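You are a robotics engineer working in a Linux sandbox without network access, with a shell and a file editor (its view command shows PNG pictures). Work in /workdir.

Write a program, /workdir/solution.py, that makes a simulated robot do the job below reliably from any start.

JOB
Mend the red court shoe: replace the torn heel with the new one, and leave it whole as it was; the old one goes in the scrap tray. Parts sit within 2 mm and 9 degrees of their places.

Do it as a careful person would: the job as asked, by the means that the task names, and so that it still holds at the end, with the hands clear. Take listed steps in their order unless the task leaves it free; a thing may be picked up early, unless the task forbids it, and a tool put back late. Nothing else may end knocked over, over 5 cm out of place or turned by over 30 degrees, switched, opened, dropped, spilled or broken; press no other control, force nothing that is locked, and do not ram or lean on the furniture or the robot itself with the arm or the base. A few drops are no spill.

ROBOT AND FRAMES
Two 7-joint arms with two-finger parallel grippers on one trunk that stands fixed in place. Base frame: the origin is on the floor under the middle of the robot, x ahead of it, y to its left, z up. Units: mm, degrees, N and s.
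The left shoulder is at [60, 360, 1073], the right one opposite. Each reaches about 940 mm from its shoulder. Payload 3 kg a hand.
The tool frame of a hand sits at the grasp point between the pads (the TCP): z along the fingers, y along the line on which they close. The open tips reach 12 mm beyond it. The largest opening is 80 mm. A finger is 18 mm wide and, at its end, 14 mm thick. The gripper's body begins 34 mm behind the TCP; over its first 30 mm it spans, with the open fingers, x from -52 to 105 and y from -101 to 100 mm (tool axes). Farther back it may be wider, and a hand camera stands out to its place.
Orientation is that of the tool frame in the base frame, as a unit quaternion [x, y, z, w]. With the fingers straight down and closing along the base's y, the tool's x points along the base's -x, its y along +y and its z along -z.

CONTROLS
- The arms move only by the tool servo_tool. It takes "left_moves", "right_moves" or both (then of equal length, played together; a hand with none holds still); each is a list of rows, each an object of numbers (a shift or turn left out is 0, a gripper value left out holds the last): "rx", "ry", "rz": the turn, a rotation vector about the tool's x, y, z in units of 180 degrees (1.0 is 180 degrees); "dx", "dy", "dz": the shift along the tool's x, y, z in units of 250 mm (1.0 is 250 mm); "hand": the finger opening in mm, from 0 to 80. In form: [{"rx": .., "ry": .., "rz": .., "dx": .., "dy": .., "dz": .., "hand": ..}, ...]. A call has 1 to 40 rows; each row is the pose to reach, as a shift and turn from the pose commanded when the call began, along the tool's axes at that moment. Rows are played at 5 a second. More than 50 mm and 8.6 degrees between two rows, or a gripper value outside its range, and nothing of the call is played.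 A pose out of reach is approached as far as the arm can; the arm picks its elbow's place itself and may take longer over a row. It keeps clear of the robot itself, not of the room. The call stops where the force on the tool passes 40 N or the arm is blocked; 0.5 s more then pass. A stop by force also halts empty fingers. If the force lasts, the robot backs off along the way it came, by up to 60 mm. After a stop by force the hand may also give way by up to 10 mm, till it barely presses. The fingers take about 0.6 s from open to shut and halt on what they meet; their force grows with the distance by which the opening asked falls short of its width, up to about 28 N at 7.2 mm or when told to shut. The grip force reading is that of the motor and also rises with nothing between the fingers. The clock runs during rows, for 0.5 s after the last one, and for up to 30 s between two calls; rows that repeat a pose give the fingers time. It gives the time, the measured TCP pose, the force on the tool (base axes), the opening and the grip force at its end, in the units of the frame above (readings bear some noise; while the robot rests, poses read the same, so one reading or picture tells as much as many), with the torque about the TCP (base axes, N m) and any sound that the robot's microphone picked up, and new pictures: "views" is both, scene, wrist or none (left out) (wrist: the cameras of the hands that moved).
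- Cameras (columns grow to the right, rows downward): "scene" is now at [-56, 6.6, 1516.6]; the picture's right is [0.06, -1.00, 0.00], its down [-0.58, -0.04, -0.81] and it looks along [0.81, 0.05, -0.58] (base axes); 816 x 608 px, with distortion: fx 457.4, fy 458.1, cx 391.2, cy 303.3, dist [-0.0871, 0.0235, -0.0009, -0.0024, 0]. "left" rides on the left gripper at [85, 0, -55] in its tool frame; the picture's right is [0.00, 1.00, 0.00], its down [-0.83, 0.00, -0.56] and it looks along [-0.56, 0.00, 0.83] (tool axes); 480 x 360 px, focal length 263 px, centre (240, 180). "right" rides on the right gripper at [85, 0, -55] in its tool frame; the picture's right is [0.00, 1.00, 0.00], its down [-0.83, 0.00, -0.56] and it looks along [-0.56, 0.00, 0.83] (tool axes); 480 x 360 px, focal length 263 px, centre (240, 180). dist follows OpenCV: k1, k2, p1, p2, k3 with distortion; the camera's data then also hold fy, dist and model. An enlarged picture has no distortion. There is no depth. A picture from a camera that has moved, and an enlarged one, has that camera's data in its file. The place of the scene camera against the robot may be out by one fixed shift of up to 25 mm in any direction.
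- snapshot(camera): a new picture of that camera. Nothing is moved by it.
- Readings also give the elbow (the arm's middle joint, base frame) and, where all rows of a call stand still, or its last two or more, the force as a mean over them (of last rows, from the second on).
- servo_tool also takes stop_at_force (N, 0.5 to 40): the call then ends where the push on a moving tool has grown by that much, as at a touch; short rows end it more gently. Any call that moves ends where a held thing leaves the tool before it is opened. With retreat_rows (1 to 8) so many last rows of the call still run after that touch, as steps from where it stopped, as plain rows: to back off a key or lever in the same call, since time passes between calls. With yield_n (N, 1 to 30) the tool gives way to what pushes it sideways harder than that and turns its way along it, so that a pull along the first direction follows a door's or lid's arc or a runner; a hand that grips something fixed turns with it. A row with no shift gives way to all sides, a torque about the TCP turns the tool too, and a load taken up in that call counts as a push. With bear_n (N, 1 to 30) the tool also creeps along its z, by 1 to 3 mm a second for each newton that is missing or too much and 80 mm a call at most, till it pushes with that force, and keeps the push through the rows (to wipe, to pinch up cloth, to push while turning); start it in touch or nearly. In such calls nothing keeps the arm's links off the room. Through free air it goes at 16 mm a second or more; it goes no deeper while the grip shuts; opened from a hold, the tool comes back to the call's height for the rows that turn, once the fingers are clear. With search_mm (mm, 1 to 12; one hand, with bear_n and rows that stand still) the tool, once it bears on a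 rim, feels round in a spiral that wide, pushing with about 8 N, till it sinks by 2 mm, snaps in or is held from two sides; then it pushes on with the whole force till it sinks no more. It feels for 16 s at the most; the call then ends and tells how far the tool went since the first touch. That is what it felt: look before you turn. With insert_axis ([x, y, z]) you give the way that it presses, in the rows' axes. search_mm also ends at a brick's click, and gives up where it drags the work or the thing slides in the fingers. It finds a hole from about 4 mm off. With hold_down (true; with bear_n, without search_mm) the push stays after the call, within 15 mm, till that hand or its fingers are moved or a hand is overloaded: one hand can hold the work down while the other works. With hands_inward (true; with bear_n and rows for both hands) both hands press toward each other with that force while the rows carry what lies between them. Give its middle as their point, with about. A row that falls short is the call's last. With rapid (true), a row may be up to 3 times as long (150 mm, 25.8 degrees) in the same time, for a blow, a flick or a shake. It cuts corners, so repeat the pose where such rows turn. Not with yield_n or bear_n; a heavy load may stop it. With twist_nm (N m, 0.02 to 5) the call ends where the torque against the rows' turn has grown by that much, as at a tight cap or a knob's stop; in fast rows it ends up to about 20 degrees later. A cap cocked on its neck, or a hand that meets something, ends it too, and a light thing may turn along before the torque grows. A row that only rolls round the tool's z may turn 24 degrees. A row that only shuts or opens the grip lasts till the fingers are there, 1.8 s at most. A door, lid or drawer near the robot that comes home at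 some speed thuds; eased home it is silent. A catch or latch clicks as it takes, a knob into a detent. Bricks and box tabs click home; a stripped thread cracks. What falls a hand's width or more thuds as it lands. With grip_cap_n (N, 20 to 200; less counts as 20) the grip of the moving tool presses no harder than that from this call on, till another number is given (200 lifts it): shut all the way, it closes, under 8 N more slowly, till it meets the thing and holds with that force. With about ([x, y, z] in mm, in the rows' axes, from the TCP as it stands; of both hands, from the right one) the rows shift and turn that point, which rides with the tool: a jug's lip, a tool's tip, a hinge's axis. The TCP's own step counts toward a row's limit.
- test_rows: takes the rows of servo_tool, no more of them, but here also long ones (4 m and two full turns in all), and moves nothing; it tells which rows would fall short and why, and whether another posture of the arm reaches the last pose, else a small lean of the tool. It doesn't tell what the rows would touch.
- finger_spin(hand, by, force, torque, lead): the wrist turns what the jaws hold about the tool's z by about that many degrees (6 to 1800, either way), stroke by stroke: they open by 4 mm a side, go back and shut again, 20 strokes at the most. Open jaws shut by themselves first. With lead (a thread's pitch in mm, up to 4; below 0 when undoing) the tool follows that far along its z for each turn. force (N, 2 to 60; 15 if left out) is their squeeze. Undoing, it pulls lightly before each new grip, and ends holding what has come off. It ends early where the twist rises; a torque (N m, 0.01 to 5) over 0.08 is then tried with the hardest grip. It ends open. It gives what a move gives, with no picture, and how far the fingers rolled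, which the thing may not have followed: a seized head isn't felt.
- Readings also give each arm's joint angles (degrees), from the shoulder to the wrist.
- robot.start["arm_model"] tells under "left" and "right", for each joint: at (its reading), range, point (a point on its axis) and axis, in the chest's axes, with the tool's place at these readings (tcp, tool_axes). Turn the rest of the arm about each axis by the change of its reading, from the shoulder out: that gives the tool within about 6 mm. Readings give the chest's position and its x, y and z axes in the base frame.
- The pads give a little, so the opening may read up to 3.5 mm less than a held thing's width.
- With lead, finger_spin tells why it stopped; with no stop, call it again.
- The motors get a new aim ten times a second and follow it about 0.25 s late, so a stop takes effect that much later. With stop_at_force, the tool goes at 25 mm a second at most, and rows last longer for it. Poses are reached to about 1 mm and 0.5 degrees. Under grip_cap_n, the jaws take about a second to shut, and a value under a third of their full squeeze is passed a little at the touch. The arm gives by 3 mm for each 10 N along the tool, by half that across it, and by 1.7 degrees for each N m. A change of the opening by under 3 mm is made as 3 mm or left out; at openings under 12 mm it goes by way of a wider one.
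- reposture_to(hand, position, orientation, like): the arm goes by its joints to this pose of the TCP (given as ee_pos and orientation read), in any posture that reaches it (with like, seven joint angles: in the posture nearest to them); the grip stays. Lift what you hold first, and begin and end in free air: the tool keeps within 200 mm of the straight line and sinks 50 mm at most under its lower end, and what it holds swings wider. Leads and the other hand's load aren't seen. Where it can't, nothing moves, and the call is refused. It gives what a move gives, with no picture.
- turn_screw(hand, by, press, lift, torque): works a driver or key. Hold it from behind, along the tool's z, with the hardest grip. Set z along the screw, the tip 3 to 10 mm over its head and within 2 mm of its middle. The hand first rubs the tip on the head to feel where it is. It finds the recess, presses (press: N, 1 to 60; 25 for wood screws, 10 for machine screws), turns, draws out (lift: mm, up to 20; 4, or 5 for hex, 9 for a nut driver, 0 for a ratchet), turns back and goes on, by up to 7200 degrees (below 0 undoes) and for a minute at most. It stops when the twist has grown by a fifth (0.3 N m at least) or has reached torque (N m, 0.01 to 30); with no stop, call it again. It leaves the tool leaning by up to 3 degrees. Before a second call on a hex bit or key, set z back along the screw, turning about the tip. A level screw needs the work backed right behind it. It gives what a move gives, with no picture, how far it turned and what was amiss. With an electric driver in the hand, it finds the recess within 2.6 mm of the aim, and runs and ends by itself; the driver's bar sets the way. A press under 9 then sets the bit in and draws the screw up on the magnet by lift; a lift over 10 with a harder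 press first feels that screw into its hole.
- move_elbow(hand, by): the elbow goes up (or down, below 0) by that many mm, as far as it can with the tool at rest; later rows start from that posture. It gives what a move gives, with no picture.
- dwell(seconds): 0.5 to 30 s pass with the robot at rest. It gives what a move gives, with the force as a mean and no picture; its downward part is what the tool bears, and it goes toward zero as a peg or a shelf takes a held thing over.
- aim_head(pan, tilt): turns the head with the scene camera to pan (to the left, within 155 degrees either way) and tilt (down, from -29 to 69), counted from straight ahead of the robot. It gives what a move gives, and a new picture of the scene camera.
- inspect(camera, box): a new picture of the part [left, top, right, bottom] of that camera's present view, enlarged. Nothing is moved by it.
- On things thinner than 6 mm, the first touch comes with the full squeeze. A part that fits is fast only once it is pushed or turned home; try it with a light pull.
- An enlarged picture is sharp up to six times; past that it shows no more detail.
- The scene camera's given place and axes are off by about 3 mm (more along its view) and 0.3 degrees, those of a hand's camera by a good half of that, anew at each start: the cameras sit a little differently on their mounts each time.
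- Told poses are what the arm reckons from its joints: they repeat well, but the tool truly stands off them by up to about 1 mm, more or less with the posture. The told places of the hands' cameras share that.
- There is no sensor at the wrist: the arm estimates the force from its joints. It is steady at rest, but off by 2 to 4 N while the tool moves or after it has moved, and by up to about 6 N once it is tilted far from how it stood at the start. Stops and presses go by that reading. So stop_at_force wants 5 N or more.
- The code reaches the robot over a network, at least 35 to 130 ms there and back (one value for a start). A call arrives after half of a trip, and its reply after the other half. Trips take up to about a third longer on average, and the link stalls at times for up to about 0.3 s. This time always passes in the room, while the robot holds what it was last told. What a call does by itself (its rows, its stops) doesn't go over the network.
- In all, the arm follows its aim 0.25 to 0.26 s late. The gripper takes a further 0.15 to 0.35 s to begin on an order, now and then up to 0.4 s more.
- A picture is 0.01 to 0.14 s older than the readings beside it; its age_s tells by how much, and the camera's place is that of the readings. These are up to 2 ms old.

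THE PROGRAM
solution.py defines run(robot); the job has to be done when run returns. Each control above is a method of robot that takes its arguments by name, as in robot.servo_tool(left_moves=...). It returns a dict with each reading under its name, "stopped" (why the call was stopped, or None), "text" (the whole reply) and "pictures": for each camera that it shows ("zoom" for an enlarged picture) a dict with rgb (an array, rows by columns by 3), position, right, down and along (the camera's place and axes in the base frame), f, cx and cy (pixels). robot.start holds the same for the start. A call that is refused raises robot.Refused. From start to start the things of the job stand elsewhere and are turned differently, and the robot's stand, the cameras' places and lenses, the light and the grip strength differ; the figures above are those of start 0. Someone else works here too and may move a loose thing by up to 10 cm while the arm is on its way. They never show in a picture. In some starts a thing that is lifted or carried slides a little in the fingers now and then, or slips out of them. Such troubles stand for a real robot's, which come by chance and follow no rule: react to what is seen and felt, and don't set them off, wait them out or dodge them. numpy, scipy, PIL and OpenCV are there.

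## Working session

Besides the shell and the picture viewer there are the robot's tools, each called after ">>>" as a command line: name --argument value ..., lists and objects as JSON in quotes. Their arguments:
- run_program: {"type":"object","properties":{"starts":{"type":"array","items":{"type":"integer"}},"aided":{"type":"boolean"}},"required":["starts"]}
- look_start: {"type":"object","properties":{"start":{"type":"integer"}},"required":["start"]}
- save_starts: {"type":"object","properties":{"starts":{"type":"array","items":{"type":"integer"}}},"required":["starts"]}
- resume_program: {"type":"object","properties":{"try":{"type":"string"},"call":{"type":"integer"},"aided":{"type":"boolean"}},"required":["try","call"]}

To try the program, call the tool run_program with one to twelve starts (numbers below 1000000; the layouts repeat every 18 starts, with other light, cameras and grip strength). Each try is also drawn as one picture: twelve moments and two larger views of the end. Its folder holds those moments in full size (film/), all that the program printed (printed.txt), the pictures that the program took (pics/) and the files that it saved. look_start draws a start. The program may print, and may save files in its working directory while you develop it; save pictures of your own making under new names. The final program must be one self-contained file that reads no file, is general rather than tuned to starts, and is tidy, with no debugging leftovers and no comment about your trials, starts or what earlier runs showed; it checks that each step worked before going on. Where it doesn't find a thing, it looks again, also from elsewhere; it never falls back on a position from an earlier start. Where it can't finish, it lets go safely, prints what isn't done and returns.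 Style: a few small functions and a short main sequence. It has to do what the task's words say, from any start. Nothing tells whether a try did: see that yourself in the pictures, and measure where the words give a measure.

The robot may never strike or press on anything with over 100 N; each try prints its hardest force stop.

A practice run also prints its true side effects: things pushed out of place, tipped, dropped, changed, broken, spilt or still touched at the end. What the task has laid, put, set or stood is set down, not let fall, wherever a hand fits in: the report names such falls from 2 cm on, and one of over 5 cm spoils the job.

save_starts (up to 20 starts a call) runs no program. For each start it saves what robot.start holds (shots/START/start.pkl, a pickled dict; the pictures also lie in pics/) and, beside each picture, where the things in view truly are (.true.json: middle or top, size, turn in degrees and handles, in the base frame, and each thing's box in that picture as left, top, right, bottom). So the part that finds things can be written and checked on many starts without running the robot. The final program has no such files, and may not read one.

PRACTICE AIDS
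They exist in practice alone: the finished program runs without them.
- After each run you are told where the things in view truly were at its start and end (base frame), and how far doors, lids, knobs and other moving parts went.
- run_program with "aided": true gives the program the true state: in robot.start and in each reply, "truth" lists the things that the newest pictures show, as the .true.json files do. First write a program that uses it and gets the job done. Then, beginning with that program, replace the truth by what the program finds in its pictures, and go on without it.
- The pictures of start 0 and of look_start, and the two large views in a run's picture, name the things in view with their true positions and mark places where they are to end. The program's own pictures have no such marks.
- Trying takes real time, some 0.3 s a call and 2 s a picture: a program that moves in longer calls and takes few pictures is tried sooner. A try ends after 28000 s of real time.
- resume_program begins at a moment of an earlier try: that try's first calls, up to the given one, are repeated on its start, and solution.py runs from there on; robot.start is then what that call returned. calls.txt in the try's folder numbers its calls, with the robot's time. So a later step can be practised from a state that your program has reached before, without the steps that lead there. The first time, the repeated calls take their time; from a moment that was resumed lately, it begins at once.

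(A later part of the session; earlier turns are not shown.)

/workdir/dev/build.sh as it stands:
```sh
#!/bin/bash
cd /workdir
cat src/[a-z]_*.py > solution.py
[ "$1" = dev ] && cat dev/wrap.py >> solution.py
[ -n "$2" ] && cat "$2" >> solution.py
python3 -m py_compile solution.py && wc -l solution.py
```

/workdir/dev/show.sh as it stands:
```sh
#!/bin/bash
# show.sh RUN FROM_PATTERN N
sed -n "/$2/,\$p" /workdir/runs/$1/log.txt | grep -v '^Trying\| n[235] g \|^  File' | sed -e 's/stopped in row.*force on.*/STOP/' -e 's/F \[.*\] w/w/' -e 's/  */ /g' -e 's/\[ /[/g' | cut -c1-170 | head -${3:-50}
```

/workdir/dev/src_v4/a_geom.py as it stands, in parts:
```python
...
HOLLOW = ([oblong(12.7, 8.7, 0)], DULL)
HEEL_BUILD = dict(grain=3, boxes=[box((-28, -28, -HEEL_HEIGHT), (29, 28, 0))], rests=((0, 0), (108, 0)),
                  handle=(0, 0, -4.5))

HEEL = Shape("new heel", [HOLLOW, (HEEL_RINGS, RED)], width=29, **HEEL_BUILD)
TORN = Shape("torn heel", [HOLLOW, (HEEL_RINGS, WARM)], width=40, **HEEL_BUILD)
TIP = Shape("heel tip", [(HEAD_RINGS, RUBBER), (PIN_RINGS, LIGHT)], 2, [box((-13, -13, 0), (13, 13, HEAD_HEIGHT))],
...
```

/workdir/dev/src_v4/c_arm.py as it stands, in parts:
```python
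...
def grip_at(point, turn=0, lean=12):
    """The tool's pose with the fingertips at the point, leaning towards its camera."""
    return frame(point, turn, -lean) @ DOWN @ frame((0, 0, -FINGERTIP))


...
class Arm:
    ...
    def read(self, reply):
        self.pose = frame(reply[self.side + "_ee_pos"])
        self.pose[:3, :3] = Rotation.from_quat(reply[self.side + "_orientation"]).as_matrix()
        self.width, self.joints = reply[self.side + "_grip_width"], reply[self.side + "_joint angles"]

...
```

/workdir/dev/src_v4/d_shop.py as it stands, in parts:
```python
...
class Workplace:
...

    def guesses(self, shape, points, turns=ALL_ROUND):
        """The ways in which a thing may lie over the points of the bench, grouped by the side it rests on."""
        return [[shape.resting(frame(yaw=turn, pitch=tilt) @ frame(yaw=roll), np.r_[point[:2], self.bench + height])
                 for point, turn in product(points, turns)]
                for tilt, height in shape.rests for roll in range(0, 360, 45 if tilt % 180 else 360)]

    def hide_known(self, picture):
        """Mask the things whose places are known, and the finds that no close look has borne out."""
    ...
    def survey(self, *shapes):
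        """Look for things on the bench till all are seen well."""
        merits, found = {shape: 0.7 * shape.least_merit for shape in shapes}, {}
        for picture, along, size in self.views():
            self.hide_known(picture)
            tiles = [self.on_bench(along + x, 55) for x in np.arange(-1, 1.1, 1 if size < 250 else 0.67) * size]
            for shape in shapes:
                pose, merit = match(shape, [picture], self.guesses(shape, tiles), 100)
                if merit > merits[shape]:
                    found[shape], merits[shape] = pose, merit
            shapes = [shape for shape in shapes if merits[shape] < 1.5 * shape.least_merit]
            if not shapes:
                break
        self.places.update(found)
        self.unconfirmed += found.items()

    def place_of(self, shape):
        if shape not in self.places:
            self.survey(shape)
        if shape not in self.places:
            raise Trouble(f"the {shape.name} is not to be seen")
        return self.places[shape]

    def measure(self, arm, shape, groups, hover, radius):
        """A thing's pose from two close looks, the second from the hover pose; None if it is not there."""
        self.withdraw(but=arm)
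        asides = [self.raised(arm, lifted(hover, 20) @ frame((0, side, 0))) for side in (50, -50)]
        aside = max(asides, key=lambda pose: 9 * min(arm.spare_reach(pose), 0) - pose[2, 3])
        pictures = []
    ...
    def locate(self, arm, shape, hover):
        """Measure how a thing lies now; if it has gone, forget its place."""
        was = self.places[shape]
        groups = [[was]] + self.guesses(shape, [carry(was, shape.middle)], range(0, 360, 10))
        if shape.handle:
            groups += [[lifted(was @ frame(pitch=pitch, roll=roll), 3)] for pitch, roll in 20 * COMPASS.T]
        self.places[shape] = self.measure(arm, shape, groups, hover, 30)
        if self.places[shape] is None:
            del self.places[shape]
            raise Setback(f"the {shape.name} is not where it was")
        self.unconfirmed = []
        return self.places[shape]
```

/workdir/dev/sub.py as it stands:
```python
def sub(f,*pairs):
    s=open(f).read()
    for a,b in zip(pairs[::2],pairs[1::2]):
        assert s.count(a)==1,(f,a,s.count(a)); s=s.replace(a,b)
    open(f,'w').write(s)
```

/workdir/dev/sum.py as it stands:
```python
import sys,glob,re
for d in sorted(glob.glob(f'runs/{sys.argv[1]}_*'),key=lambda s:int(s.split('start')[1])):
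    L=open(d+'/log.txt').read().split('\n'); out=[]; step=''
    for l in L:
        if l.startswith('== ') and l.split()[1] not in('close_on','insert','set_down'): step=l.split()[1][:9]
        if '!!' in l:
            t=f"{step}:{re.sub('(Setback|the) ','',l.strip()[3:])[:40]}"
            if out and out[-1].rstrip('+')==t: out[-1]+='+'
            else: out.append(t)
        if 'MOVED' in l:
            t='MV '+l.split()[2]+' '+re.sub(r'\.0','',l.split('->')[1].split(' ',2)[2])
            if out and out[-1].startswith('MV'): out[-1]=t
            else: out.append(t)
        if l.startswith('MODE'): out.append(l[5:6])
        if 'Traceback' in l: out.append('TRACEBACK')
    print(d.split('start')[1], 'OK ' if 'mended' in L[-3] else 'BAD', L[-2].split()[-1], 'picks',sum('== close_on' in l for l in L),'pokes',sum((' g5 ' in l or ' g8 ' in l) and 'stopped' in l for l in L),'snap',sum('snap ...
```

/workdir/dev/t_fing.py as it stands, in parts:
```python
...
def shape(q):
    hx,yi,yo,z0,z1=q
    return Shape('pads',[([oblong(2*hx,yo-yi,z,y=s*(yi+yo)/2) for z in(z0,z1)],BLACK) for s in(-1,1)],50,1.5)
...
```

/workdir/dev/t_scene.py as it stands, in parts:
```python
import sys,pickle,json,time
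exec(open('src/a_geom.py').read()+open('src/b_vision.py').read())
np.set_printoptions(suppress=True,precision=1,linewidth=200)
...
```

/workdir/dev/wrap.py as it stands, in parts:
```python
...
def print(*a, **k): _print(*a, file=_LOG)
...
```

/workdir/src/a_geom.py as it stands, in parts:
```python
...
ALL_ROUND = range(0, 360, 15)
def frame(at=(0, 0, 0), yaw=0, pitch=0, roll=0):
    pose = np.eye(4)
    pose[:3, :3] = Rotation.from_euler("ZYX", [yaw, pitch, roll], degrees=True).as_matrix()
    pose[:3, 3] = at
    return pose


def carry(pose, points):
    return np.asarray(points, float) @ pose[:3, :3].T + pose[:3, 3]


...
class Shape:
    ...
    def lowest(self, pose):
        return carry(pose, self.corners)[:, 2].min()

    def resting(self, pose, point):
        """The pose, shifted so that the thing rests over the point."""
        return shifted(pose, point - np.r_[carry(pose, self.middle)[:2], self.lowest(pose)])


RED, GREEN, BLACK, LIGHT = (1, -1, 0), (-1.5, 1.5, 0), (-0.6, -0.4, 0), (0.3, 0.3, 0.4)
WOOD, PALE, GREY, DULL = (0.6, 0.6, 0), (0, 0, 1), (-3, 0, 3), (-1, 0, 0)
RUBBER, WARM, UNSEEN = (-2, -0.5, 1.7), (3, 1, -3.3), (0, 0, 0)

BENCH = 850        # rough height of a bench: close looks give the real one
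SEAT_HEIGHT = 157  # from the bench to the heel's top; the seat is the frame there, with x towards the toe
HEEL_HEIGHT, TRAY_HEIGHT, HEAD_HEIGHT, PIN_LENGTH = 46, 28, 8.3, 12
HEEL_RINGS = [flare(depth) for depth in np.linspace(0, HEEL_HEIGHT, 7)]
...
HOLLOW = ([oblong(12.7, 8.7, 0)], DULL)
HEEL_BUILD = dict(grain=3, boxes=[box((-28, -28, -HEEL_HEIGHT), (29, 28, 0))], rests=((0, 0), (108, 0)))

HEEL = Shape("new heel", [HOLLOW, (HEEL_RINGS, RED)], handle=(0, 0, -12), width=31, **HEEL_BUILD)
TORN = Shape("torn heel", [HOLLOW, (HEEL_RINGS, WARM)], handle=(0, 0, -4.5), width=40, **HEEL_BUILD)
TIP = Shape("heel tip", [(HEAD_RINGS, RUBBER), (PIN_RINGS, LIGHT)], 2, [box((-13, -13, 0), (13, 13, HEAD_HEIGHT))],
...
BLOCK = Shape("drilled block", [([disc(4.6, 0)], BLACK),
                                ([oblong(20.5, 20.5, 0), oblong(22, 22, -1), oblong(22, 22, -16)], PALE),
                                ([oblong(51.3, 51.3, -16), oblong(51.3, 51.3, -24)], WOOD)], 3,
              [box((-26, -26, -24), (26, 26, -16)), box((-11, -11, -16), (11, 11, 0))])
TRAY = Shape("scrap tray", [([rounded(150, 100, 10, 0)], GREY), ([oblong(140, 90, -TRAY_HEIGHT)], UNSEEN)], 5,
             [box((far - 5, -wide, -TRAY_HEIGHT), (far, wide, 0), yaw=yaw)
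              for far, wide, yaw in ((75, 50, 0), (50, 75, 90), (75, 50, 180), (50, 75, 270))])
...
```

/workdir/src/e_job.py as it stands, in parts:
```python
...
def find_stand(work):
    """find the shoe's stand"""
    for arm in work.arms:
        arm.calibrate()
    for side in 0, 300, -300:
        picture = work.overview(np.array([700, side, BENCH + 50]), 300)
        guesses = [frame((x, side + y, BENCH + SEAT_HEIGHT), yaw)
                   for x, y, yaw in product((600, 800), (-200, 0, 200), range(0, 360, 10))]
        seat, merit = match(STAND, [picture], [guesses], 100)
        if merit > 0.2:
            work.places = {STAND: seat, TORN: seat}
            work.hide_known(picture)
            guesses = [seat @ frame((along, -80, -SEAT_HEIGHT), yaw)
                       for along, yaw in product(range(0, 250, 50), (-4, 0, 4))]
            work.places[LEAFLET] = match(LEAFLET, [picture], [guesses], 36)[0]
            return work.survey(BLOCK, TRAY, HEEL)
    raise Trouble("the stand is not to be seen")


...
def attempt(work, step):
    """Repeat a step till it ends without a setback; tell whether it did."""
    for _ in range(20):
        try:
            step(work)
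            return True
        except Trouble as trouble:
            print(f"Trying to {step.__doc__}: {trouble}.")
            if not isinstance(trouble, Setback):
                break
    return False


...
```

```bash
cd /workdir; cat dev/mk.sh dev/drop.py; python3 - <<'E'
exec(open('dev/sub.py').read())
sub('src/a_geom.py', '''rests=((0, 0), (108, 0)))''', '''rests=((0, 0), (108, 0)),
                  handle=(0, 0, -12))''',
'(HEEL_RINGS, RED)], handle=(0, 0, -12), width=31,', '(HEEL_RINGS, RED)], width=31,',
'(HEEL_RINGS, WARM)], handle=(0, 0, -4.5), width=40,', '(HEEL_RINGS, WARM)], width=40,')
E
```

```text
#!/bin/bash
sed -e "s/@MODES@/$1/" -e "s/@STOP@/$2/" /workdir/dev/drop.py > /tmp/drop.py; /workdir/dev/build.sh dev /tmp/drop.py

import random
_MODES = "@MODES@"
_play = Arm.play
def _pick(arm):
    if "mode" not in _D:
        _D["rnd"] = rnd = random.Random(int(1e3 * norm(arm.first_pose[:3, 3])) + 1); _D["todo"] = sorted(_MODES); _D["mode"] = None; _D["left"] = 0
    if _D["left"] <= 0 and _D["todo"] and (_D["mode"] is None or not arm.load):
        _D["mode"] = _D["todo"].pop(0); _D["left"] = _D["rnd"].uniform(*{"A": (150, 330), "B": (120, 330), "C": (40, 300), "D": (20, 130)}[_D["mode"]])
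        print("MODE", _D["mode"], _D["left"])
    fitted = HEEL in _D["work"].places and near(_D["work"].places[HEEL], _D["work"].seat, 15) if STAND in _D["work"].places else False
    return {"A": arm.load is TIP and not fitted, "B": arm.load is TORN, "C": arm.load is HEEL, "D": arm.load is TIP and fitted}[_D["mode"]]
def _play2(self, poses, opening=None, **options):
    if _pick(self) and _D["left"] > 0 and not options:
        last = self.pose
        for i, p in enumerate(poses):
            _D["left"] -= norm((p - last)[:3, 3]); last = p
            if _D["left"] <= 0:
                _play(self, poses[:i + 1]); print("   DROP at", _show(self.pose @ DOWN))
                _play(self, [self.pose] * 3, min(80, self.width + 14)); _play(self, [self.pose] * 4, 0)
                return False
    return _play(self, poses, opening, **options)
Arm.play = _play2
_attempt = attempt
def attempt(work, step):
    ok = _attempt(work, step)
    if "@STOP@" == step.__name__: print("The shoe is mended." if ok else "FAILED"); raise SystemExit
    return ok
```

```bash
cd /workdir; dev/mk.sh C fit_new_heel
```

```text
1103 solution.py
```

>>> run_program --starts '[1,2,5,7,12,13,15,17]' --aided true

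```text
start 1: the program ran to its end; ended at 231 s after 112 calls; force stops 0; side effects: none; picture: runs/047_start1/film.png
truly, at the start (base frame, mm): new heel middle [719.0, 233.0, 873.0], turned -90.0 degrees; small heel tip middle [761.0, -27.0, 1006.0], turned 90.0 degrees; torn heel middle [761.0, -26.0, 984.0], turned 90.0 degrees; scrap tray top [731.0, -136.0, 854.0], turned -87.0 degrees; scrap tray middle [731.0, -136.0, 864.0], turned -87.0 degrees; red court shoe middle [762.0, 65.0, 945.0], turned 90.0 degrees
truly, at the end (base frame, mm): new heel middle [818.0, 177.0, 869.0], turned -155.0 degrees; small heel tip middle [656.0, 93.0, 872.0], turned 15.0 degrees; torn heel middle [731.0, -136.0, 877.0], turned 91.0 degrees; scrap tray top [731.0, -136.0, 854.0], turned -87.0 degrees; red court shoe middle [762.0, 64.0, 945.0], turned 90.0 degrees; drilled block middle [656.0, 93.0, 862.0], turned -93.0 degrees
truly, parts that move: top stock chest drawer slides from 0 (shut) to 343 (open) mm: 0 at the start, 0 to 0 on the way, 0 at the end; second stock chest drawer slides from 0 (shut) to 343 (open) mm: 0 at the start, 0 to 0 on the way, 0 at the end

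start 2: the program ran to its end; ended at 182 s after 93 calls; force stops 0; side effects: none; picture: runs/047_start2/film.png
truly, at the start (base frame, mm): new heel middle [614.0, 83.0, 873.0], turned 123.0 degrees; small heel tip middle [711.0, -76.0, 1006.0], turned 90.0 degrees; torn heel middle [711.0, -76.0, 984.0], turned 90.0 degrees; scrap tray top [665.0, -190.0, 854.0], turned -91.0 degrees; red court shoe middle [712.0, 15.0, 945.0], turned 90.0 degrees; scrap tray middle [665.0, -190.0, 864.0], turned -91.0 degrees; drilled block middle [620.0, -58.0, 862.0], turned -76.0 degrees; leaflet middle [880.0, 48.0, 983.0], turned -88.0 degrees
truly, at the end (base frame, mm): new heel middle [712.0, -76.0, 984.0], turned 90.0 degrees; small heel tip middle [619.0, -58.0, 872.0], turned 15.0 degrees; torn heel middle [665.0, -190.0, 877.0], turned 90.0 degrees; scrap tray top [665.0, -190.0, 854.0], turned -91.0 degrees; red court shoe middle [712.0, 15.0, 945.0], turned 90.0 degrees; drilled block middle [619.0, -58.0, 862.0], turned -76.0 degrees; scrap tray middle [665.0, -190.0, 864.0], turned -91.0 degrees; leaflet middle [880.0, 48.0, 983.0], turned -88.0 degrees; top stock chest drawer middle [705.0, 100.0, 723.0], slid to 0.0 (shut 0.0, open 343.0)
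truly, parts that move: top stock chest drawer slides from 0 (shut) to 343 (open) mm: 0 at the start, 0 to 0 on the way, 0 at the end; second stock chest drawer slides from 0 (shut) to 343 (open) mm: 0 at the start, 0 to 0 on the way, 0 at the end

start 5: the program ran to its end; ended at 272 s after 124 calls; force stops 0; side effects: none; picture: runs/047_start5/film.png
truly, at the start (base frame, mm): new heel middle [729.0, 179.0, 873.0], turned -50.0 degrees; small heel tip middle [711.0, -177.0, 1006.0], turned 90.0 degrees; torn heel middle [711.0, -176.0, 984.0], turned 90.0 degrees; scrap tray top [643.0, -291.0, 854.0], turned -95.0 degrees; red court shoe middle [712.0, -85.0, 945.0], turned 90.0 degrees; scrap tray middle [643.0, -291.0, 864.0], turned -95.0 degrees; drilled block middle [598.0, -150.0, 862.0], turned -73.0 degrees
truly, at the end (base frame, mm): new heel middle [711.0, -177.0, 984.0], turned 90.0 degrees; small heel tip middle [597.0, -151.0, 872.0], turned 30.0 degrees; torn heel middle [642.0, -291.0, 877.0], turned 90.0 degrees; scrap tray top [643.0, -291.0, 854.0], turned -95.0 degrees; red court shoe middle [712.0, -85.0, 945.0], turned 90.0 degrees; leaflet middle [893.0, -109.0, 983.0], turned -90.0 degrees; drilled block middle [597.0, -151.0, 862.0], turned -73.0 degrees; scrap tray middle [643.0, -291.0, 864.0], turned -95.0 degrees; top stock chest drawer middle [705.0, 0.0, 723.0], slid to 0.0 (shut 0.0, open 343.0)
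truly, parts that move: top stock chest drawer slides from 0 (shut) to 343 (open) mm: 0 at the start, 0 to 0 on the way, 0 at the end; second stock chest drawer slides from 0 (shut) to 343 (open) mm: 0 at the start, 0 to 0 on the way, 0 at the end

start 7: the program ran to its end; ended at 214 s after 103 calls; force stops 0; side effects: none; picture: runs/047_start7/film.png
truly, at the start (base frame, mm): new heel middle [639.0, 225.0, 873.0], turned 131.0 degrees; small heel tip middle [711.0, -77.0, 1006.0], turned 90.0 degrees; torn heel middle [711.0, -76.0, 984.0], turned 90.0 degrees; scrap tray top [674.0, -186.0, 854.0], turned -97.0 degrees; scrap tray middle [674.0, -186.0, 864.0], turned -97.0 degrees; red court shoe middle [712.0, 15.0, 945.0], turned 90.0 degrees
truly, at the end (base frame, mm): new heel middle [712.0, -76.0, 984.0], turned 91.0 degrees; small heel tip middle [607.0, 46.0, 872.0], turned 15.0 degrees; torn heel middle [674.0, -186.0, 877.0], turned 91.0 degrees; scrap tray top [674.0, -186.0, 854.0], turned -97.0 degrees; red court shoe middle [712.0, 15.0, 945.0], turned 90.0 degrees; leaflet middle [878.0, -21.0, 983.0], turned -90.0 degrees; scrap tray middle [674.0, -186.0, 864.0], turned -97.0 degrees; drilled block middle [607.0, 46.0, 862.0], turned -67.0 degrees; top stock chest drawer middle [705.0, 100.0, 723.0], slid to 0.0 (shut 0.0, open 343.0)
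truly, parts that move: top stock chest drawer slides from 0 (shut) to 343 (open) mm: 0 at the start, 0 to 0 on the way, 0 at the end; second stock chest drawer slides from 0 (shut) to 343 (open) mm: 0 at the start, 0 to 0 on the way, 0 at the end

start 12: the program ran to its end; ended at 204 s after 99 calls; force stops 0; side effects: none; picture: runs/047_start12/film.png
truly, at the start (base frame, mm): new heel middle [710.0, 162.0, 873.0], turned 54.0 degrees; small heel tip middle [761.0, -127.0, 1006.0], turned 90.0 degrees; torn heel middle [761.0, -126.0, 984.0], turned 90.0 degrees; scrap tray top [736.0, -233.0, 854.0], turned -94.0 degrees; red court shoe middle [762.0, -35.0, 945.0], turned 90.0 degrees; drilled block middle [649.0, -98.0, 862.0], turned -83.0 degrees; leaflet middle [931.0, -50.0, 983.0], turned -89.0 degrees; scrap tray middle [736.0, -233.0, 864.0], turned -94.0 degrees
truly, at the end (base frame, mm): new heel middle [762.0, -127.0, 984.0], turned 90.0 degrees; small heel tip middle [648.0, -99.0, 872.0], turned 30.0 degrees; torn heel middle [735.0, -235.0, 877.0], turned 45.0 degrees; scrap tray top [736.0, -233.0, 854.0], turned -94.0 degrees; red court shoe middle [762.0, -35.0, 945.0], turned 90.0 degrees; leaflet middle [931.0, -50.0, 983.0], turned -89.0 degrees; scrap tray middle [736.0, -233.0, 864.0], turned -94.0 degrees; drilled block middle [648.0, -98.0, 862.0], turned -83.0 degrees; top stock chest drawer middle [755.0, 50.0, 723.0], slid to 0.0 (shut 0.0, open 343.0)
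truly, parts that move: top stock chest drawer slides from 0 (shut) to 343 (open) mm: 0 at the start, 0 to 0 on the way, 0 at the end; second stock chest drawer slides from 0 (shut) to 343 (open) mm: 0 at the start, 0 to 0 on the way, 0 at the end

start 13: the program ran to its end; ended at 220 s after 106 calls; force stops 0; side effects: none; picture: runs/047_start13/film.png
truly, at the start (base frame, mm): new heel middle [627.0, 203.0, 873.0], turned 150.0 degrees; small heel tip middle [711.0, -77.0, 1006.0], turned 90.0 degrees; torn heel middle [711.0, -76.0, 984.0], turned 90.0 degrees; scrap tray top [675.0, -190.0, 854.0], turned -87.0 degrees; red court shoe middle [712.0, 15.0, 945.0], turned 90.0 degrees; scrap tray middle [675.0, -190.0, 864.0], turned -87.0 degrees; drilled block middle [614.0, 39.0, 862.0], turned -104.0 degrees; leaflet middle [871.0, -4.0, 983.0], turned -89.0 degrees
truly, at the end (base frame, mm): new heel middle [712.0, -77.0, 984.0], turned 90.0 degrees; small heel tip middle [615.0, 38.0, 872.0], turned 15.0 degrees; torn heel middle [677.0, -191.0, 877.0], turned 90.0 degrees; scrap tray top [675.0, -190.0, 854.0], turned -87.0 degrees; red court shoe middle [712.0, 15.0, 945.0], turned 90.0 degrees; leaflet middle [871.0, -4.0, 983.0], turned -89.0 degrees; scrap tray middle [675.0, -190.0, 864.0], turned -87.0 degrees; drilled block middle [614.0, 39.0, 862.0], turned -104.0 degrees; top stock chest drawer middle [705.0, 100.0, 723.0], slid to 0.0 (shut 0.0, open 343.0)
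truly, parts that move: top stock chest drawer slides from 0 (shut) to 343 (open) mm: 0 at the start, 0 to 0 on the way, 0 at the end; second stock chest drawer slides from 0 (shut) to 343 (open) mm: 0 at the start, 0 to 0 on the way, 0 at the end

start 15: the program ran to its end; ended at 211 s after 100 calls; force stops 0; side effects: none; picture: runs/047_start15/film.png
truly, at the start (base frame, mm): new heel middle [738.0, 201.0, 873.0], turned -55.0 degrees; small heel tip middle [761.0, -77.0, 1006.0], turned 90.0 degrees; torn heel middle [761.0, -76.0, 984.0], turned 90.0 degrees; scrap tray top [703.0, -177.0, 854.0], turned -94.0 degrees; red court shoe middle [762.0, 15.0, 945.0], turned 90.0 degrees; scrap tray middle [703.0, -177.0, 864.0], turned -94.0 degrees; drilled block middle [644.0, -53.0, 862.0], turned -90.0 degrees
truly, at the end (base frame, mm): new heel middle [760.0, -77.0, 984.0], turned 90.0 degrees; small heel tip middle [644.0, -53.0, 872.0], turned 30.0 degrees; torn heel middle [703.0, -177.0, 877.0], turned 89.0 degrees; scrap tray top [703.0, -177.0, 854.0], turned -94.0 degrees; red court shoe middle [762.0, 14.0, 945.0], turned 90.0 degrees; scrap tray middle [703.0, -177.0, 864.0], turned -94.0 degrees; drilled block middle [644.0, -53.0, 862.0], turned -90.0 degrees; leaflet middle [940.0, 38.0, 983.0], turned -92.0 degrees; top stock chest drawer middle [755.0, 100.0, 723.0], slid to 0.0 (shut 0.0, open 343.0)
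truly, parts that move: top stock chest drawer slides from 0 (shut) to 343 (open) mm: 0 at the start, 0 to 0 on the way, 0 at the end; second stock chest drawer slides from 0 (shut) to 343 (open) mm: 0 at the start, 0 to 0 on the way, 0 at the end

start 17: the program ran to its end; ended at 1745 s after 971 calls; force stops 0; side effects: none; picture: runs/047_start17/film.png
truly, at the start (base frame, mm): new heel middle [767.0, 153.0, 873.0], turned -15.0 degrees; small heel tip middle [761.0, -127.0, 1006.0], turned 90.0 degrees; torn heel middle [761.0, -126.0, 984.0], turned 90.0 degrees; scrap tray top [710.0, -236.0, 854.0], turned -84.0 degrees; red court shoe middle [762.0, -35.0, 945.0], turned 90.0 degrees; scrap tray middle [710.0, -236.0, 864.0], turned -84.0 degrees
truly, at the end (base frame, mm): new heel middle [640.0, -26.0, 873.0], turned 176.0 degrees; small heel tip middle [656.0, -108.0, 872.0], turned 15.0 degrees; torn heel middle [776.0, -90.0, 990.0], turned 131.0 degrees; scrap tray top [710.0, -236.0, 854.0], turned -84.0 degrees; red court shoe middle [762.0, -35.0, 945.0], turned 91.0 degrees; drilled block middle [657.0, -108.0, 862.0], turned -78.0 degrees; top stock chest drawer middle [755.0, 50.0, 723.0], slid to 0.0 (shut 0.0, open 343.0); scrap tray middle [710.0, -236.0, 864.0], turned -84.0 degrees; leaflet middle [930.0, -67.0, 983.0], turned -92.0 degrees; second stock chest drawer middle [755.0, 50.0, 547.0], slid to 0.0 (shut 0.0, open 343.0)
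truly, parts that move: top stock chest drawer slides from 0 (shut) to 343 (open) mm: 0 at the start, 0 to 0 on the way, 0 at the end; second stock chest drawer slides from 0 (shut) to 343 (open) mm: 0 at the start, 0 to 0 on the way, 0 at the end
```

```bash
cd /workdir; python3 dev/sum.py 047 520 | sed 's/fit_new_h:new heel//g'
```

```text
1 BAD 231.0 picks 3 pokes 1 snap 0 | C ; MV heel [806, 257, 873] y-82 t0 ;  is not where it was ;  slipped out of left hand ;  is not where it was ; stand_up:new heel seems to lie where no hand can  ; fit_new_h:Trouble new heel is not to be seen
2 OK  181.7 picks 4 pokes 2 snap 0 | C ;  lies otherwise than it seemed ;  slipped out of right hand ;  lies otherwise than it seemed
5 OK  271.4 picks 5 pokes 2 snap 0 | C ;  slipped out of right hand ;  is not where it was ; stand_up:new heel lies otherwise than it seemed ;  is hard to get at
7 OK  213.8 picks 5 pokes 2 snap 0 | C ;  is hard to get at ;  slipped out of right hand ;  lies otherwise than it seemed
12 OK  203.5 picks 5 pokes 2 snap 0 | C ;  is hard to get at ;  slipped out of right hand
13 OK  220.0 picks 5 pokes 2 snap 0 | C ; MV heel [705, 206, 873] y164 t0 ;  is not where it was ;  is hard to get at ;  slipped out of left hand
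15 OK  210.7 picks 4 pokes 2 snap 0 | C ; MV heel [747, 276, 873] y-52 t0 ;  is not where it was ;  slipped out of left hand ;  is not where it was
17 BAD 1744.4 picks 22 pokes 177 snap 0 | C ; scrap_tor:torn heel slipped out of right hand ; MV heel [770, -95, 988] y-82 t91 ; scrap_tor:fingers did not get hold of torn heel ; scrap_tor:torn heel lies otherwise than it seemed ; scrap_tor:torn heel is not where it was ; scrap_tor:torn heel lies otherwise than it seemed ; scrap_tor:torn heel is not where it was+ ; scrap_tor:Trouble torn heel is not to be seen ;  slipped out of left hand ;  is hard to get at ;  does not go into its place+++++++++++++++ 
```

```bash
cd /workdir; dev/show.sh 047_start17 '== scrap_torn' 46; echo; dev/show.sh 047_start1 'DROP' 22
```

```text
== scrap_torn_heel #34 t69
== close_on #35 t74 right turn 0 lean 12 world 90 12
 #37 t79 r n19 g6 [760.7 -127.5 999.2] w 79.6 
 #39 t84 r n12 g [760.2 -127.2 1065.2] w 0.0 stopped in row 12 (right hand): the held thing left the tool; the comm 
 #39 t84 HELD torn heel [-3.7 -0.8 45. 31. -1.2] hand z 1065
 !! Setback the torn heel slipped out of the right hand
== scrap_torn_heel #42 t90
== close_on #43 t92 right turn 0 lean 12 world 90 12
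 MOVED torn heel @44 [761.0, -114.0, 1022.0] y89.0 -> @45 [770.0, -95.0, 988.0] y-82.0 t91
 #45 t97 r n19 g6 [760.9 -127.4 998.7] w 80.0 
 !! Setback the fingers did not get hold of the torn heel
== scrap_torn_heel #48 t104
 match torn heel r100 merit 0.12 3s [632. -253.8 862.4] ypr [-79.3 -13.1 -113.8] mid [611. -256.3 871.6] truth@51 [766. -93. 989.] y148 t88 [14]
 match torn heel r100 merit 0.16 2s [703.2 -115. 874.2] ypr [-138.5 49.4 -117.5] mid [683.3 -105.4 880.6] truth@53 [766. -93. 989.] y148 t88 [15]
 match torn heel r100 merit 0.10 2s [655. -111. 896.] ypr [95.5 -0. 0. ] mid [654.9 -110.3 873. ] truth@55 [766. -93. 989.] y148 t88 [16]
 match torn heel r100 merit 0.12 2s [651.2 383.4 862.7] ypr [-140.6 -43.4 111.9] mid [668.9 370.4 869.5] truth@57 [766. -93. 989.] y148 t88 [17]
 match torn heel r100 merit 0.15 2s [697.4 -345.8 862.7] ypr [-33.6 -42.3 -114.3] mid [680.9 -360. 870.2] truth@59 [766. -93. 989.] y148 t88 [18]
 match torn heel r100 merit 0.14 2s [752. -173.4 874.2] ypr [-60.5 33.7 -114.9] mid [736.8 -188.9 881.8] truth@61 [766. -93. 989.] y148 t88 [19]
 match torn heel r100 merit 0.09 2s [702. -34.5 862.7] ypr [-12.3 -41.6 -126.5] mid [689.7 -50.7 873.4] truth@64 [766. -93. 989.] y148 t88 [20]
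 match torn heel r100 merit 0.11 2s [661.1 382.7 862.7] ypr [70.2 -32.8 -109.7] mid [680.2 372. 869.6] truth@66 [766. -93. 989.] y148 t88 [21]
 match torn heel r30 merit 0.32 1s [653.1 -109.1 897.1] ypr [10.6 -0. 0. ] mid [653.9 -109. 874.1] truth@71 [766. -93. 989.] y148 t88 [22, 23]
 !! Setback the torn heel lies otherwise than it seemed
== scrap_torn_heel #71 t157
 match torn heel r30 merit 0.17 1s [682.8 -80. 871. ] ypr [-113. 74.5 -148. ] mid [664.2 -92.7 875.5] truth@76 [766. -93. 989.] y148 t88 [24, 25]
 !! Setback the torn heel is not where it was
== scrap_torn_heel #76 t170
 match torn heel r100 merit 0.17 3s [696.7 -75.3 862.7] ypr [100.1 -25.6 135.1] mid [681.8 -84.5 877.7] truth@79 [766. -93. 989.] y148 t88 [26]
 match torn heel r100 merit 0.14 2s [699.4 -115.5 874.2] ypr [-137.5 52.4 -117.7] mid [679.1 -106.5 880.1] truth@81 [766. -93. 989.] y148 t88 [27]
 match torn heel r100 merit 0.12 2s [691.2 -114.6 874.2] ypr [-137.8 52.1 -117.4] mid [671. -105.4 880.1] truth@83 [766. -93. 989.] y148 t88 [28]
 match torn heel r100 merit 0.11 2s [653.7 383.3 862.7] ypr [66. -42.7 -114.9] mid [670.3 369.3 870.3] truth@85 [766. -93. 989.] y148 t88 [29]
 match torn heel r100 merit 0.13 2s [692.2 -379.6 862.4] ypr [-145.7 7. -113.6] mid [678.8 -363.2 871.5] truth@87 [766. -93. 989.] y148 t88 [30]
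 match torn heel r100 merit 0.15 2s [752. -171.3 874.2] ypr [-55.3 35.3 -111.5] mid [737.5 -187.9 880.6] truth@89 [766. -93. 989.] y148 t88 [31]
 match torn heel r100 merit 0.09 2s [702.4 -37. 862.7] ypr [120.2 -34.9 126.1] mid [689.9 -52.5 874.2] truth@92 [766. -93. 989.] y148 t88 [32]
 match torn heel r100 merit 0.10 2s [703.7 381.7 862.7] ypr [-43.4 -47.2 -114.6] mid [684.5 371. 869.8] truth@94 [766. -93. 989.] y148 t88 [33]
 match torn heel r30 merit 0.24 1s [658. -110.3 897. ] ypr [-167.9 0. -0. ] mid [657.3 -110.5 874. ] truth@100 [766. -93. 989.] y148 t88 [34, 35]
 !! Setback the torn heel lies otherwise than it seemed
== scrap_torn_heel #100 t228
 match torn heel r30 merit 0.18 1s [651.6 -102.2 898.3] ypr [-170.4 10. 7.6] mid [655.3 -104.7 875.7] truth@105 [766. -93. 989.] y148 t88 [36, 37]
 !! Setback the torn heel is not where it was
== scrap_torn_heel #105 t243
 match torn heel r100 merit 0.15 3s [627.8 -86.5 862.1] ypr [116.6 -69.4 168. ] mid [632.8 -107.3 870.6] truth@108 [766. -93. 989.] y148 t88 [38]
 match torn heel r100 merit 0.12 2s [605.8 -274.4 896. ] ypr [165.5 0. 0. ] mid [605.1 -274.2 873. ] truth@110 [766. -93. 989.] y148 t88 [39]
 match torn heel r100 merit 0.12 2s [698.9 -81.1 862.4] ypr [126.5 4.8 112.3] mid [680.9 -92.6 871.1] truth@112 [766. -93. 989.] y148 t88 [40]
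 match torn heel r100 merit 0.10 2s [654.8 383.5 862.7] ypr [-142.3 -40.7 112.8] mid [671.9 369.9 870. ] truth@114 [766. -93. 989.] y148 t88 [41]
 match torn heel r100 merit 0.13 2s [688. -301.7 862.7] ypr [141. -44. 110.8] mid [678.5 -321.6 869.1] truth@116 [766. -93. 989.] y148 t88 [42]
 match torn heel r100 merit 0.12 2s [752.9 -193.7 874.2] ypr [138.3 35. 125. ] mid [734.2 -202.3 884.6] truth@118 [766. -93. 989.] y148 t88 [43]

 DROP at [800.6 258.6 1006.4] ypr [7.9 10. 0. ]
 #69 t142 l n4 g [800.6 258.8 1007. ] w 46.4 ['heard: thud']
 #69 t142 HELD new heel [-28.8 -83.3 135. 108. -162.9] hand z 1007
 !! Setback the new heel slipped out of the left hand
== fit_new_heel #72 t147
 match new heel r30 merit 0.03 1s [821.2 247.3 861.9] ypr [-0.6 -39.5 -123.2] mid [813.6 228.1 872. ] truth@76 [818. 177. 869.] y-155 t107 [23, 24]
 !! Setback the new heel is not where it was
== fit_new_heel #76 t151
 match new heel r100 merit 0.07 3s [643.8 -180.3 895.1] ypr [28.4 -0. -0. ] mid [644.4 -179.9 872.1] truth@79 [818. 177. 869.] y-155 t107 [25]
 match new heel r100 merit 0.07 2s [598.4 -152.4 861.8] ypr [157.2 -51.2 117.4] mid [597.7 -174.3 869. ] truth@81 [818. 177. 869.] y-155 t107 [26]
 match new heel r100 merit 0.12 2s [824.2 196.6 861.8] ypr [-17.2 -50. -139. ] mid [807.5 186. 873.5] truth@83 [818. 177. 869.] y-155 t107 [27]
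 match new heel r100 merit 0.12 2s [822.9 195.2 861.8] ypr [-17.9 -49.6 -139.9] mid [806.1 185.1 873.8] truth@85 [818. 177. 869.] y-155 t107 [28]
 match new heel r100 merit 0.05 2s [626.1 -175.8 895.1] ypr [57.2 -0. 0. ] mid [626.5 -175.1 872.1] truth@87 [818. 177. 869.] y-155 t107 [29]
 match new heel r100 merit 0.04 2s [711.5 11.8 861.5] ypr [-130. -16.2 -108.4] mid [695.7 26.8 868.7] truth@89 [818. 177. 869.] y-155 t107 [30]
 match new heel r100 merit 0.23 2s [820.7 156. 873.3] ypr [130.8 78.4 -162. ] mid [812. 176.9 876.9] truth@92 [818. 177. 869.] y-155 t107 [31]
 match new heel r100 merit 0.14 2s [811. 227.4 861.8] ypr [-8. -32.2 -136.2] mid [800.6 212.8 876.2] truth@94 [818. 177. 869.] y-155 t107 [32]
== stand_up #94 t192
 !! Setback the new heel seems to lie where no hand can go
== fit_new_heel #94 t192
 match new heel r100 merit 0.07 3s [643.7 -180.3 895.1] ypr [28.1 -0. 0. ] mid [644.4 -180. 872.1] truth@97 [818. 177. 869.] y-155 t107 [33]
 match new heel r100 merit 0.06 2s [600. -152.2 861.1] ypr [86.7 -72.5 -178.9] mid [599.2 -173.9 868.7] truth@99 [818. 177. 869.] y-155 t107 [34]
 match new heel r100 merit 0.01 2s [672.4 41.6 895.1] ypr [-100.5 -0. 0. ] mid [672.3 40.9 872.1] truth@101 [818. 177. 869.] y-155 t107 [35]
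```

```bash
cd /workdir; cat dev/lib.py | head -40; grep -n "post's bore" runs/047_start17/log.txt | head -3 | cut -c1-200; ls runs/047_start17/pics | head -30 | tr '\n' ' '; python3 -c "
import cv2,glob,numpy as np
fs=['runs/047_start17/fit15.jpg','runs/047_start17/fit20.jpg','runs/047_start17/fit22.jpg']
ims=[cv2.resize(cv2.imread(f),(480,360)) for f in fs]
cv2.imwrite('/tmp/m.png',np.hstack(ims))"
```

```text
import pickle,glob,sys,time
import numpy as np, cv2
np.set_printoptions(suppress=True,precision=1,linewidth=200)
for _f in sorted(glob.glob('/workdir/src/[a-z]_*.py')): exec(open(_f).read())
def prep(p):
    p=dict(p); p["planes"]=np.moveaxis(cv2.GaussianBlur(p["rgb"].astype(np.float32),(0,0),1.3),-1,0); p["hidden"]=p["hidden"].copy(); return p
def entries(pat,kind=None,name=None):
    for d in sorted(glob.glob(f'/workdir/runs/{pat}')):
        try: L=pickle.load(open(d+'/log.pkl','rb'))
        except Exception as e: continue
        for i,e in enumerate(L):
            if (kind is None or e[0]==kind) and (name is None or e[1] in name.split()): yield d.split('/')[-1],i,e
def draw(shape,pose,pic,txt=''):
    im=np.ascontiguousarray(pic["rgb"]).copy(); im[pic["hidden"]>0,2]=160
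    pts=outline(shape,pose,pic,pic["hidden"],shape.grain/2)[0]
    for u in project(pic,carry(pose,pts)) if len(pts) else (): cv2.circle(im,tuple(np.round(u*16).astype(int)),14,(0,255,0),-1,shift=4)
    cv2.putText(im,txt,(4,16),0,.55,(255,255,0),1); return im
def sheet(ims,c=3,w=480):
    ims=[cv2.resize(i,(w,w*3//4),interpolation=cv2.INTER_AREA) for i in ims]
    while len(ims)%c: ims.append(np.zeros_like(ims[0]))
    cv2.imwrite('/workdir/pics/m.png',np.vstack([np.hstack(ims[i:i+c]) for i in range(0,len(ims),c)])[...,::-1])
def ypr(p): return Rotation.from_matrix(p[:3,:3]).as_euler('ZYX',degrees=True)
import json
def load_pic(path):
    j=json.load(open(path+'.json')); j=j.get('camera',j) if isinstance(j.get('camera'),dict) else j
    p=dict(rgb=cv2.imread(path+'.png')[...,::-1].copy(),**{k:np.array(j[k],float) for k in("position","right","down","along")},f=j['f'],cx=j['cx']-.5,cy=j['cy']-.5)
    p['hidden']=np.zeros(p['rgb'].shape[:2],np.uint8); return prep(p)
140: match post's bore r7 merit 0.88 0s [ 763.5 -126.7 1007.3] ypr [90.2 -0.   0. ] mid [ 763.5 -126.7 1007. ]  [62, 63]
168: match post's bore r7 merit 0.82 0s [ 763.2 -127.2 1007.7] ypr [88.8 -0.   0. ] mid [ 763.2 -127.2 1007.4]  [66, 67]
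192: match post's bore r7 merit 0.88 0s [ 763.1 -126.6 1007. ] ypr [90.3 -0.   0. ] mid [ 763.1 -126.6 1006.7]  [70, 71]
000_left.json 000_left.png 000_right.json 000_right.png 000_scene.json 000_scene.png 002_zoom.json 002_zoom.png 005_zoom.json 005_zoom.png 006_scene.json 006_scene.png 007_zoom.json 007_zoom.png 008_scene.json 008_scene.png 009_zoom.json 009_zoom.png 012_zoom.json 012_zoom.png 014_zoom.json 014_zoom.png 016_zoom.json 016_zoom.png 019_zoom.json 019_zoom.png 036_zoom.json 036_zoom.png 039_zoom.json 039_zoom.png 
```

View /workdir/runs/047_start17/film.png

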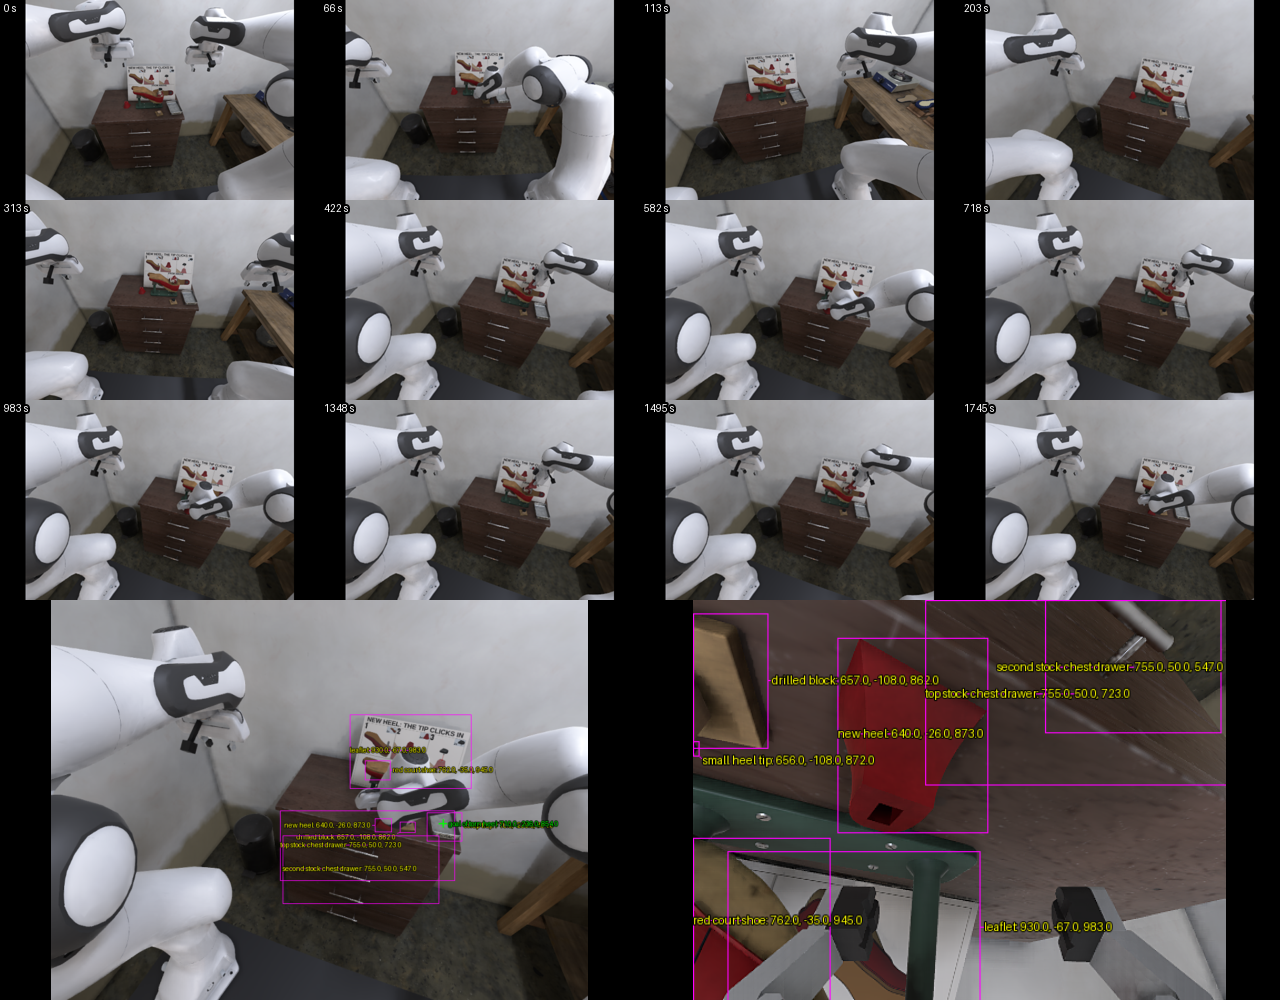

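```bash
cd /workdir; python3 -c "
import cv2,glob,numpy as np
fs=['runs/047_start17/fit%02d.jpg'%i for i in (15,20,62)]
ims=[cv2.resize(cv2.imread(f),(480,360)) for f in fs]
cv2.imwrite('pics/m.png',np.hstack(ims))"; grep -n 'torn heel' runs/047_start17/log.txt | grep -o 'truth@[0-9]* \[.*\] y[-0-9]* t[0-9]*' | awk '{$1="";print}' | uniq | head; dev/show.sh 047_start17 "match post's bore" 12
```

```text
 [766. -93. 989.] y148 t88
 match post's bore r7 merit 0.88 0s [763.5 -126.7 1007.3] ypr [90.2 -0. 0. ] mid [763.5 -126.7 1007. ] [62, 63]
== insert #183 t420
 #185 t424 r n37 g5 [763.9 -127.7 1055.2] w 32.0 STOP
 #186 t426 HELD new heel [3.3 -0.3 15.3 0. -0.7] hand z 1068
 #188 t429 r n37 g5 [764.1 -129.4 1055.2] w 32.0 STOP
 #191 t434 r n37 g5 [763.6 -126.1 1055.3] w 32.0 STOP
 #194 t439 r n37 g5 [765.6 -128. 1055.1] w 32.0 STOP
 #197 t443 r n37 g5 [762.3 -128. 1055.4] w 32.0 STOP
 #200 t448 r n37 g5 [765. -129.5 1055.2] w 32.0 STOP
 #203 t453 r n37 g5 [762.9 -129.9 1055.3] w 32.0 STOP
 #206 t458 r n37 g5 [765.5 -125.3 1055.2] w 32.0 STOP
 #209 t462 r n37 g5 [762.8 -126.3 1055.2] w 32.0 STOP
```

View /workdir/pics/m.png

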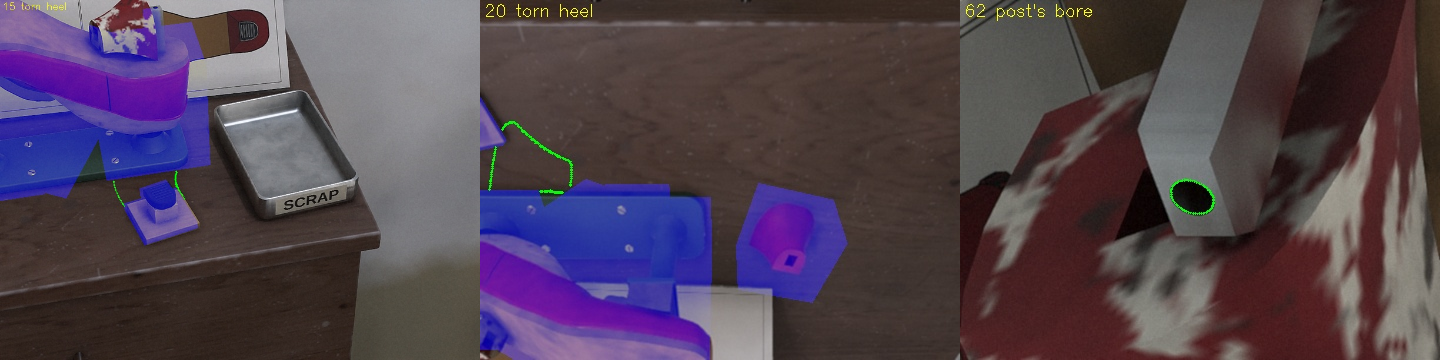

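```bash
cd /workdir; python3 - <<'E'
exec(open('dev/sub.py').read())
sub('src/d_shop.py', '''    def guesses(self, shape, points, turns=ALL_ROUND):
        """The ways in which a thing may lie over the points of the bench, grouped by the side it rests on."""
        return [[shape.resting(frame(yaw=turn, pitch=tilt) @ frame(yaw=roll), np.r_[point[:2], self.bench + height])
                 for point, turn in product(points, turns)]
                for tilt, height in shape.rests for roll in range(0, 360, 45 if tilt % 180 else 360)]

''', '',
'''"""Look for things on the bench till all are seen well."""''', '''"""Look for things on the bench till all are seen well; tell whether they were."""''',
'self.guesses(shape, tiles)', 'shape.ways_to_lie(tiles)',
'''        self.unconfirmed += found.items()

    def place_of(self, shape):
        if shape not in self.places:
            self.survey(shape)
''', '''        self.unconfirmed += found.items()
        return not shapes

    def search_sole(self, part):
        """Look for a fallen part in the arch of the upturned shoe."""
        arch = carry(self.seat, (40, 0, -HEEL_HEIGHT))
        pose = self.measure(self.right, part, part.ways_to_lie([arch])[1:], grip_at(arch + (0, 0, 110)), 30)
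        if pose is not None:
            self.places[part] = pose

    def place_of(self, shape):
        if shape not in self.places and not self.survey(shape) and shape.handle:
            self.search_sole(shape)
''',
'self.guesses(shape, [carry(was, shape.middle)], range(0, 360, 10))', 'shape.ways_to_lie([np.r_[carry(was, shape.middle)[:2], self.bench]], range(0, 360, 10))')
sub('src/a_geom.py', '''self.lowest(pose)])

''', '''self.lowest(pose)])

    def ways_to_lie(self, points, turns=ALL_ROUND):
        """The poses in which the thing may lie on the points, grouped by the side it rests on."""
        return [[self.resting(frame(yaw=turn, pitch=tilt) @ frame(yaw=roll), point + (0, 0, height))
                 for point, turn in product(points, turns)]
                for tilt, height in self.rests for roll in range(0, 360, 45 if tilt % 180 else 360)]

''')
sub('src/e_job.py', '''    for _ in range(20):
        try:
            step(work)
            return True
        except Trouble as trouble:
            print(f"Trying to {step.__doc__}: {trouble}.")
            if not isinstance(trouble, Setback):
                break
    return False
''', '''    setbacks = []
    while True:
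        try:
            step(work)
            return True
        except Trouble as trouble:
            print(f"Trying to {step.__doc__}: {trouble}.")
            setbacks.append(str(trouble))
            if not isinstance(trouble, Setback) or setbacks.count(str(trouble)) > 5:
                return False
''', "return work.survey(BLOCK, TRAY, HEEL)", "work.survey(BLOCK, TRAY, HEEL)\n            return")
E
grep 'match' runs/047_start17/log.txt | head -9 | cut -c1-150
```

```text
 match shoe stand r100 merit 0.42 0s [ 758.6 -120.7 1007. ] ypr [89.4  0.   0. ] mid [759.4 -30.2 898.5]  [3]
 match leaflet r36 merit 0.14 0s [836.6 -60.2 850. ] ypr [87.  0.  0.] mid [898.8 -63.4 982.5]  [4]
 match drilled block r100 merit 0.40 0s [ 652.8 -103.8  874. ] ypr [11.5  0.   0. ] mid [ 652.8 -103.8  862. ]  [5]
 match scrap tray r100 merit 0.32 0s [ 702.8 -233.1  878. ] ypr [-173.7    0.    -0. ] mid [ 702.8 -233.1  864. ] truth@2 [ 710. -236.  864.] y-84 t0 
 match new heel r100 merit 0.75 3s [763.7 158.9 896. ] ypr [-14.2   0.   -0. ] mid [764.4 158.8 873. ] truth@8 [767. 153. 873.] y-15 t0 [7]
 match heel tip's head r45 merit 0.45 0s [ 760.7 -126.6 1007. ] ypr [89.9 -0.   0. ] mid [ 760.7 -126.4 1011.2] truth@12 [ 761. -127. 1006.] y90 t0 [8
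 match heel tip's head r6 merit 0.53 0s [ 760.6 -126.3 1006.7] ypr [90. -0.  0.] mid [ 760.6 -126.  1010.9] truth@16 [ 761. -127. 1006.] y90 t0 [10, 1
 match drilled block r30 merit 0.56 0s [ 657.3 -108.5  874.3] ypr [12.2  0.   0. ] mid [ 657.3 -108.5  862.3] truth@30 [ 657. -108.  862.] y-78 t0 [12
 match torn heel r100 merit 0.12 3s [ 632.  -253.8  862.4] ypr [ -79.3  -13.1 -113.8] mid [ 611.  -256.3  871.6] truth@51 [766. -93. 989.] y148 t88 [1
```

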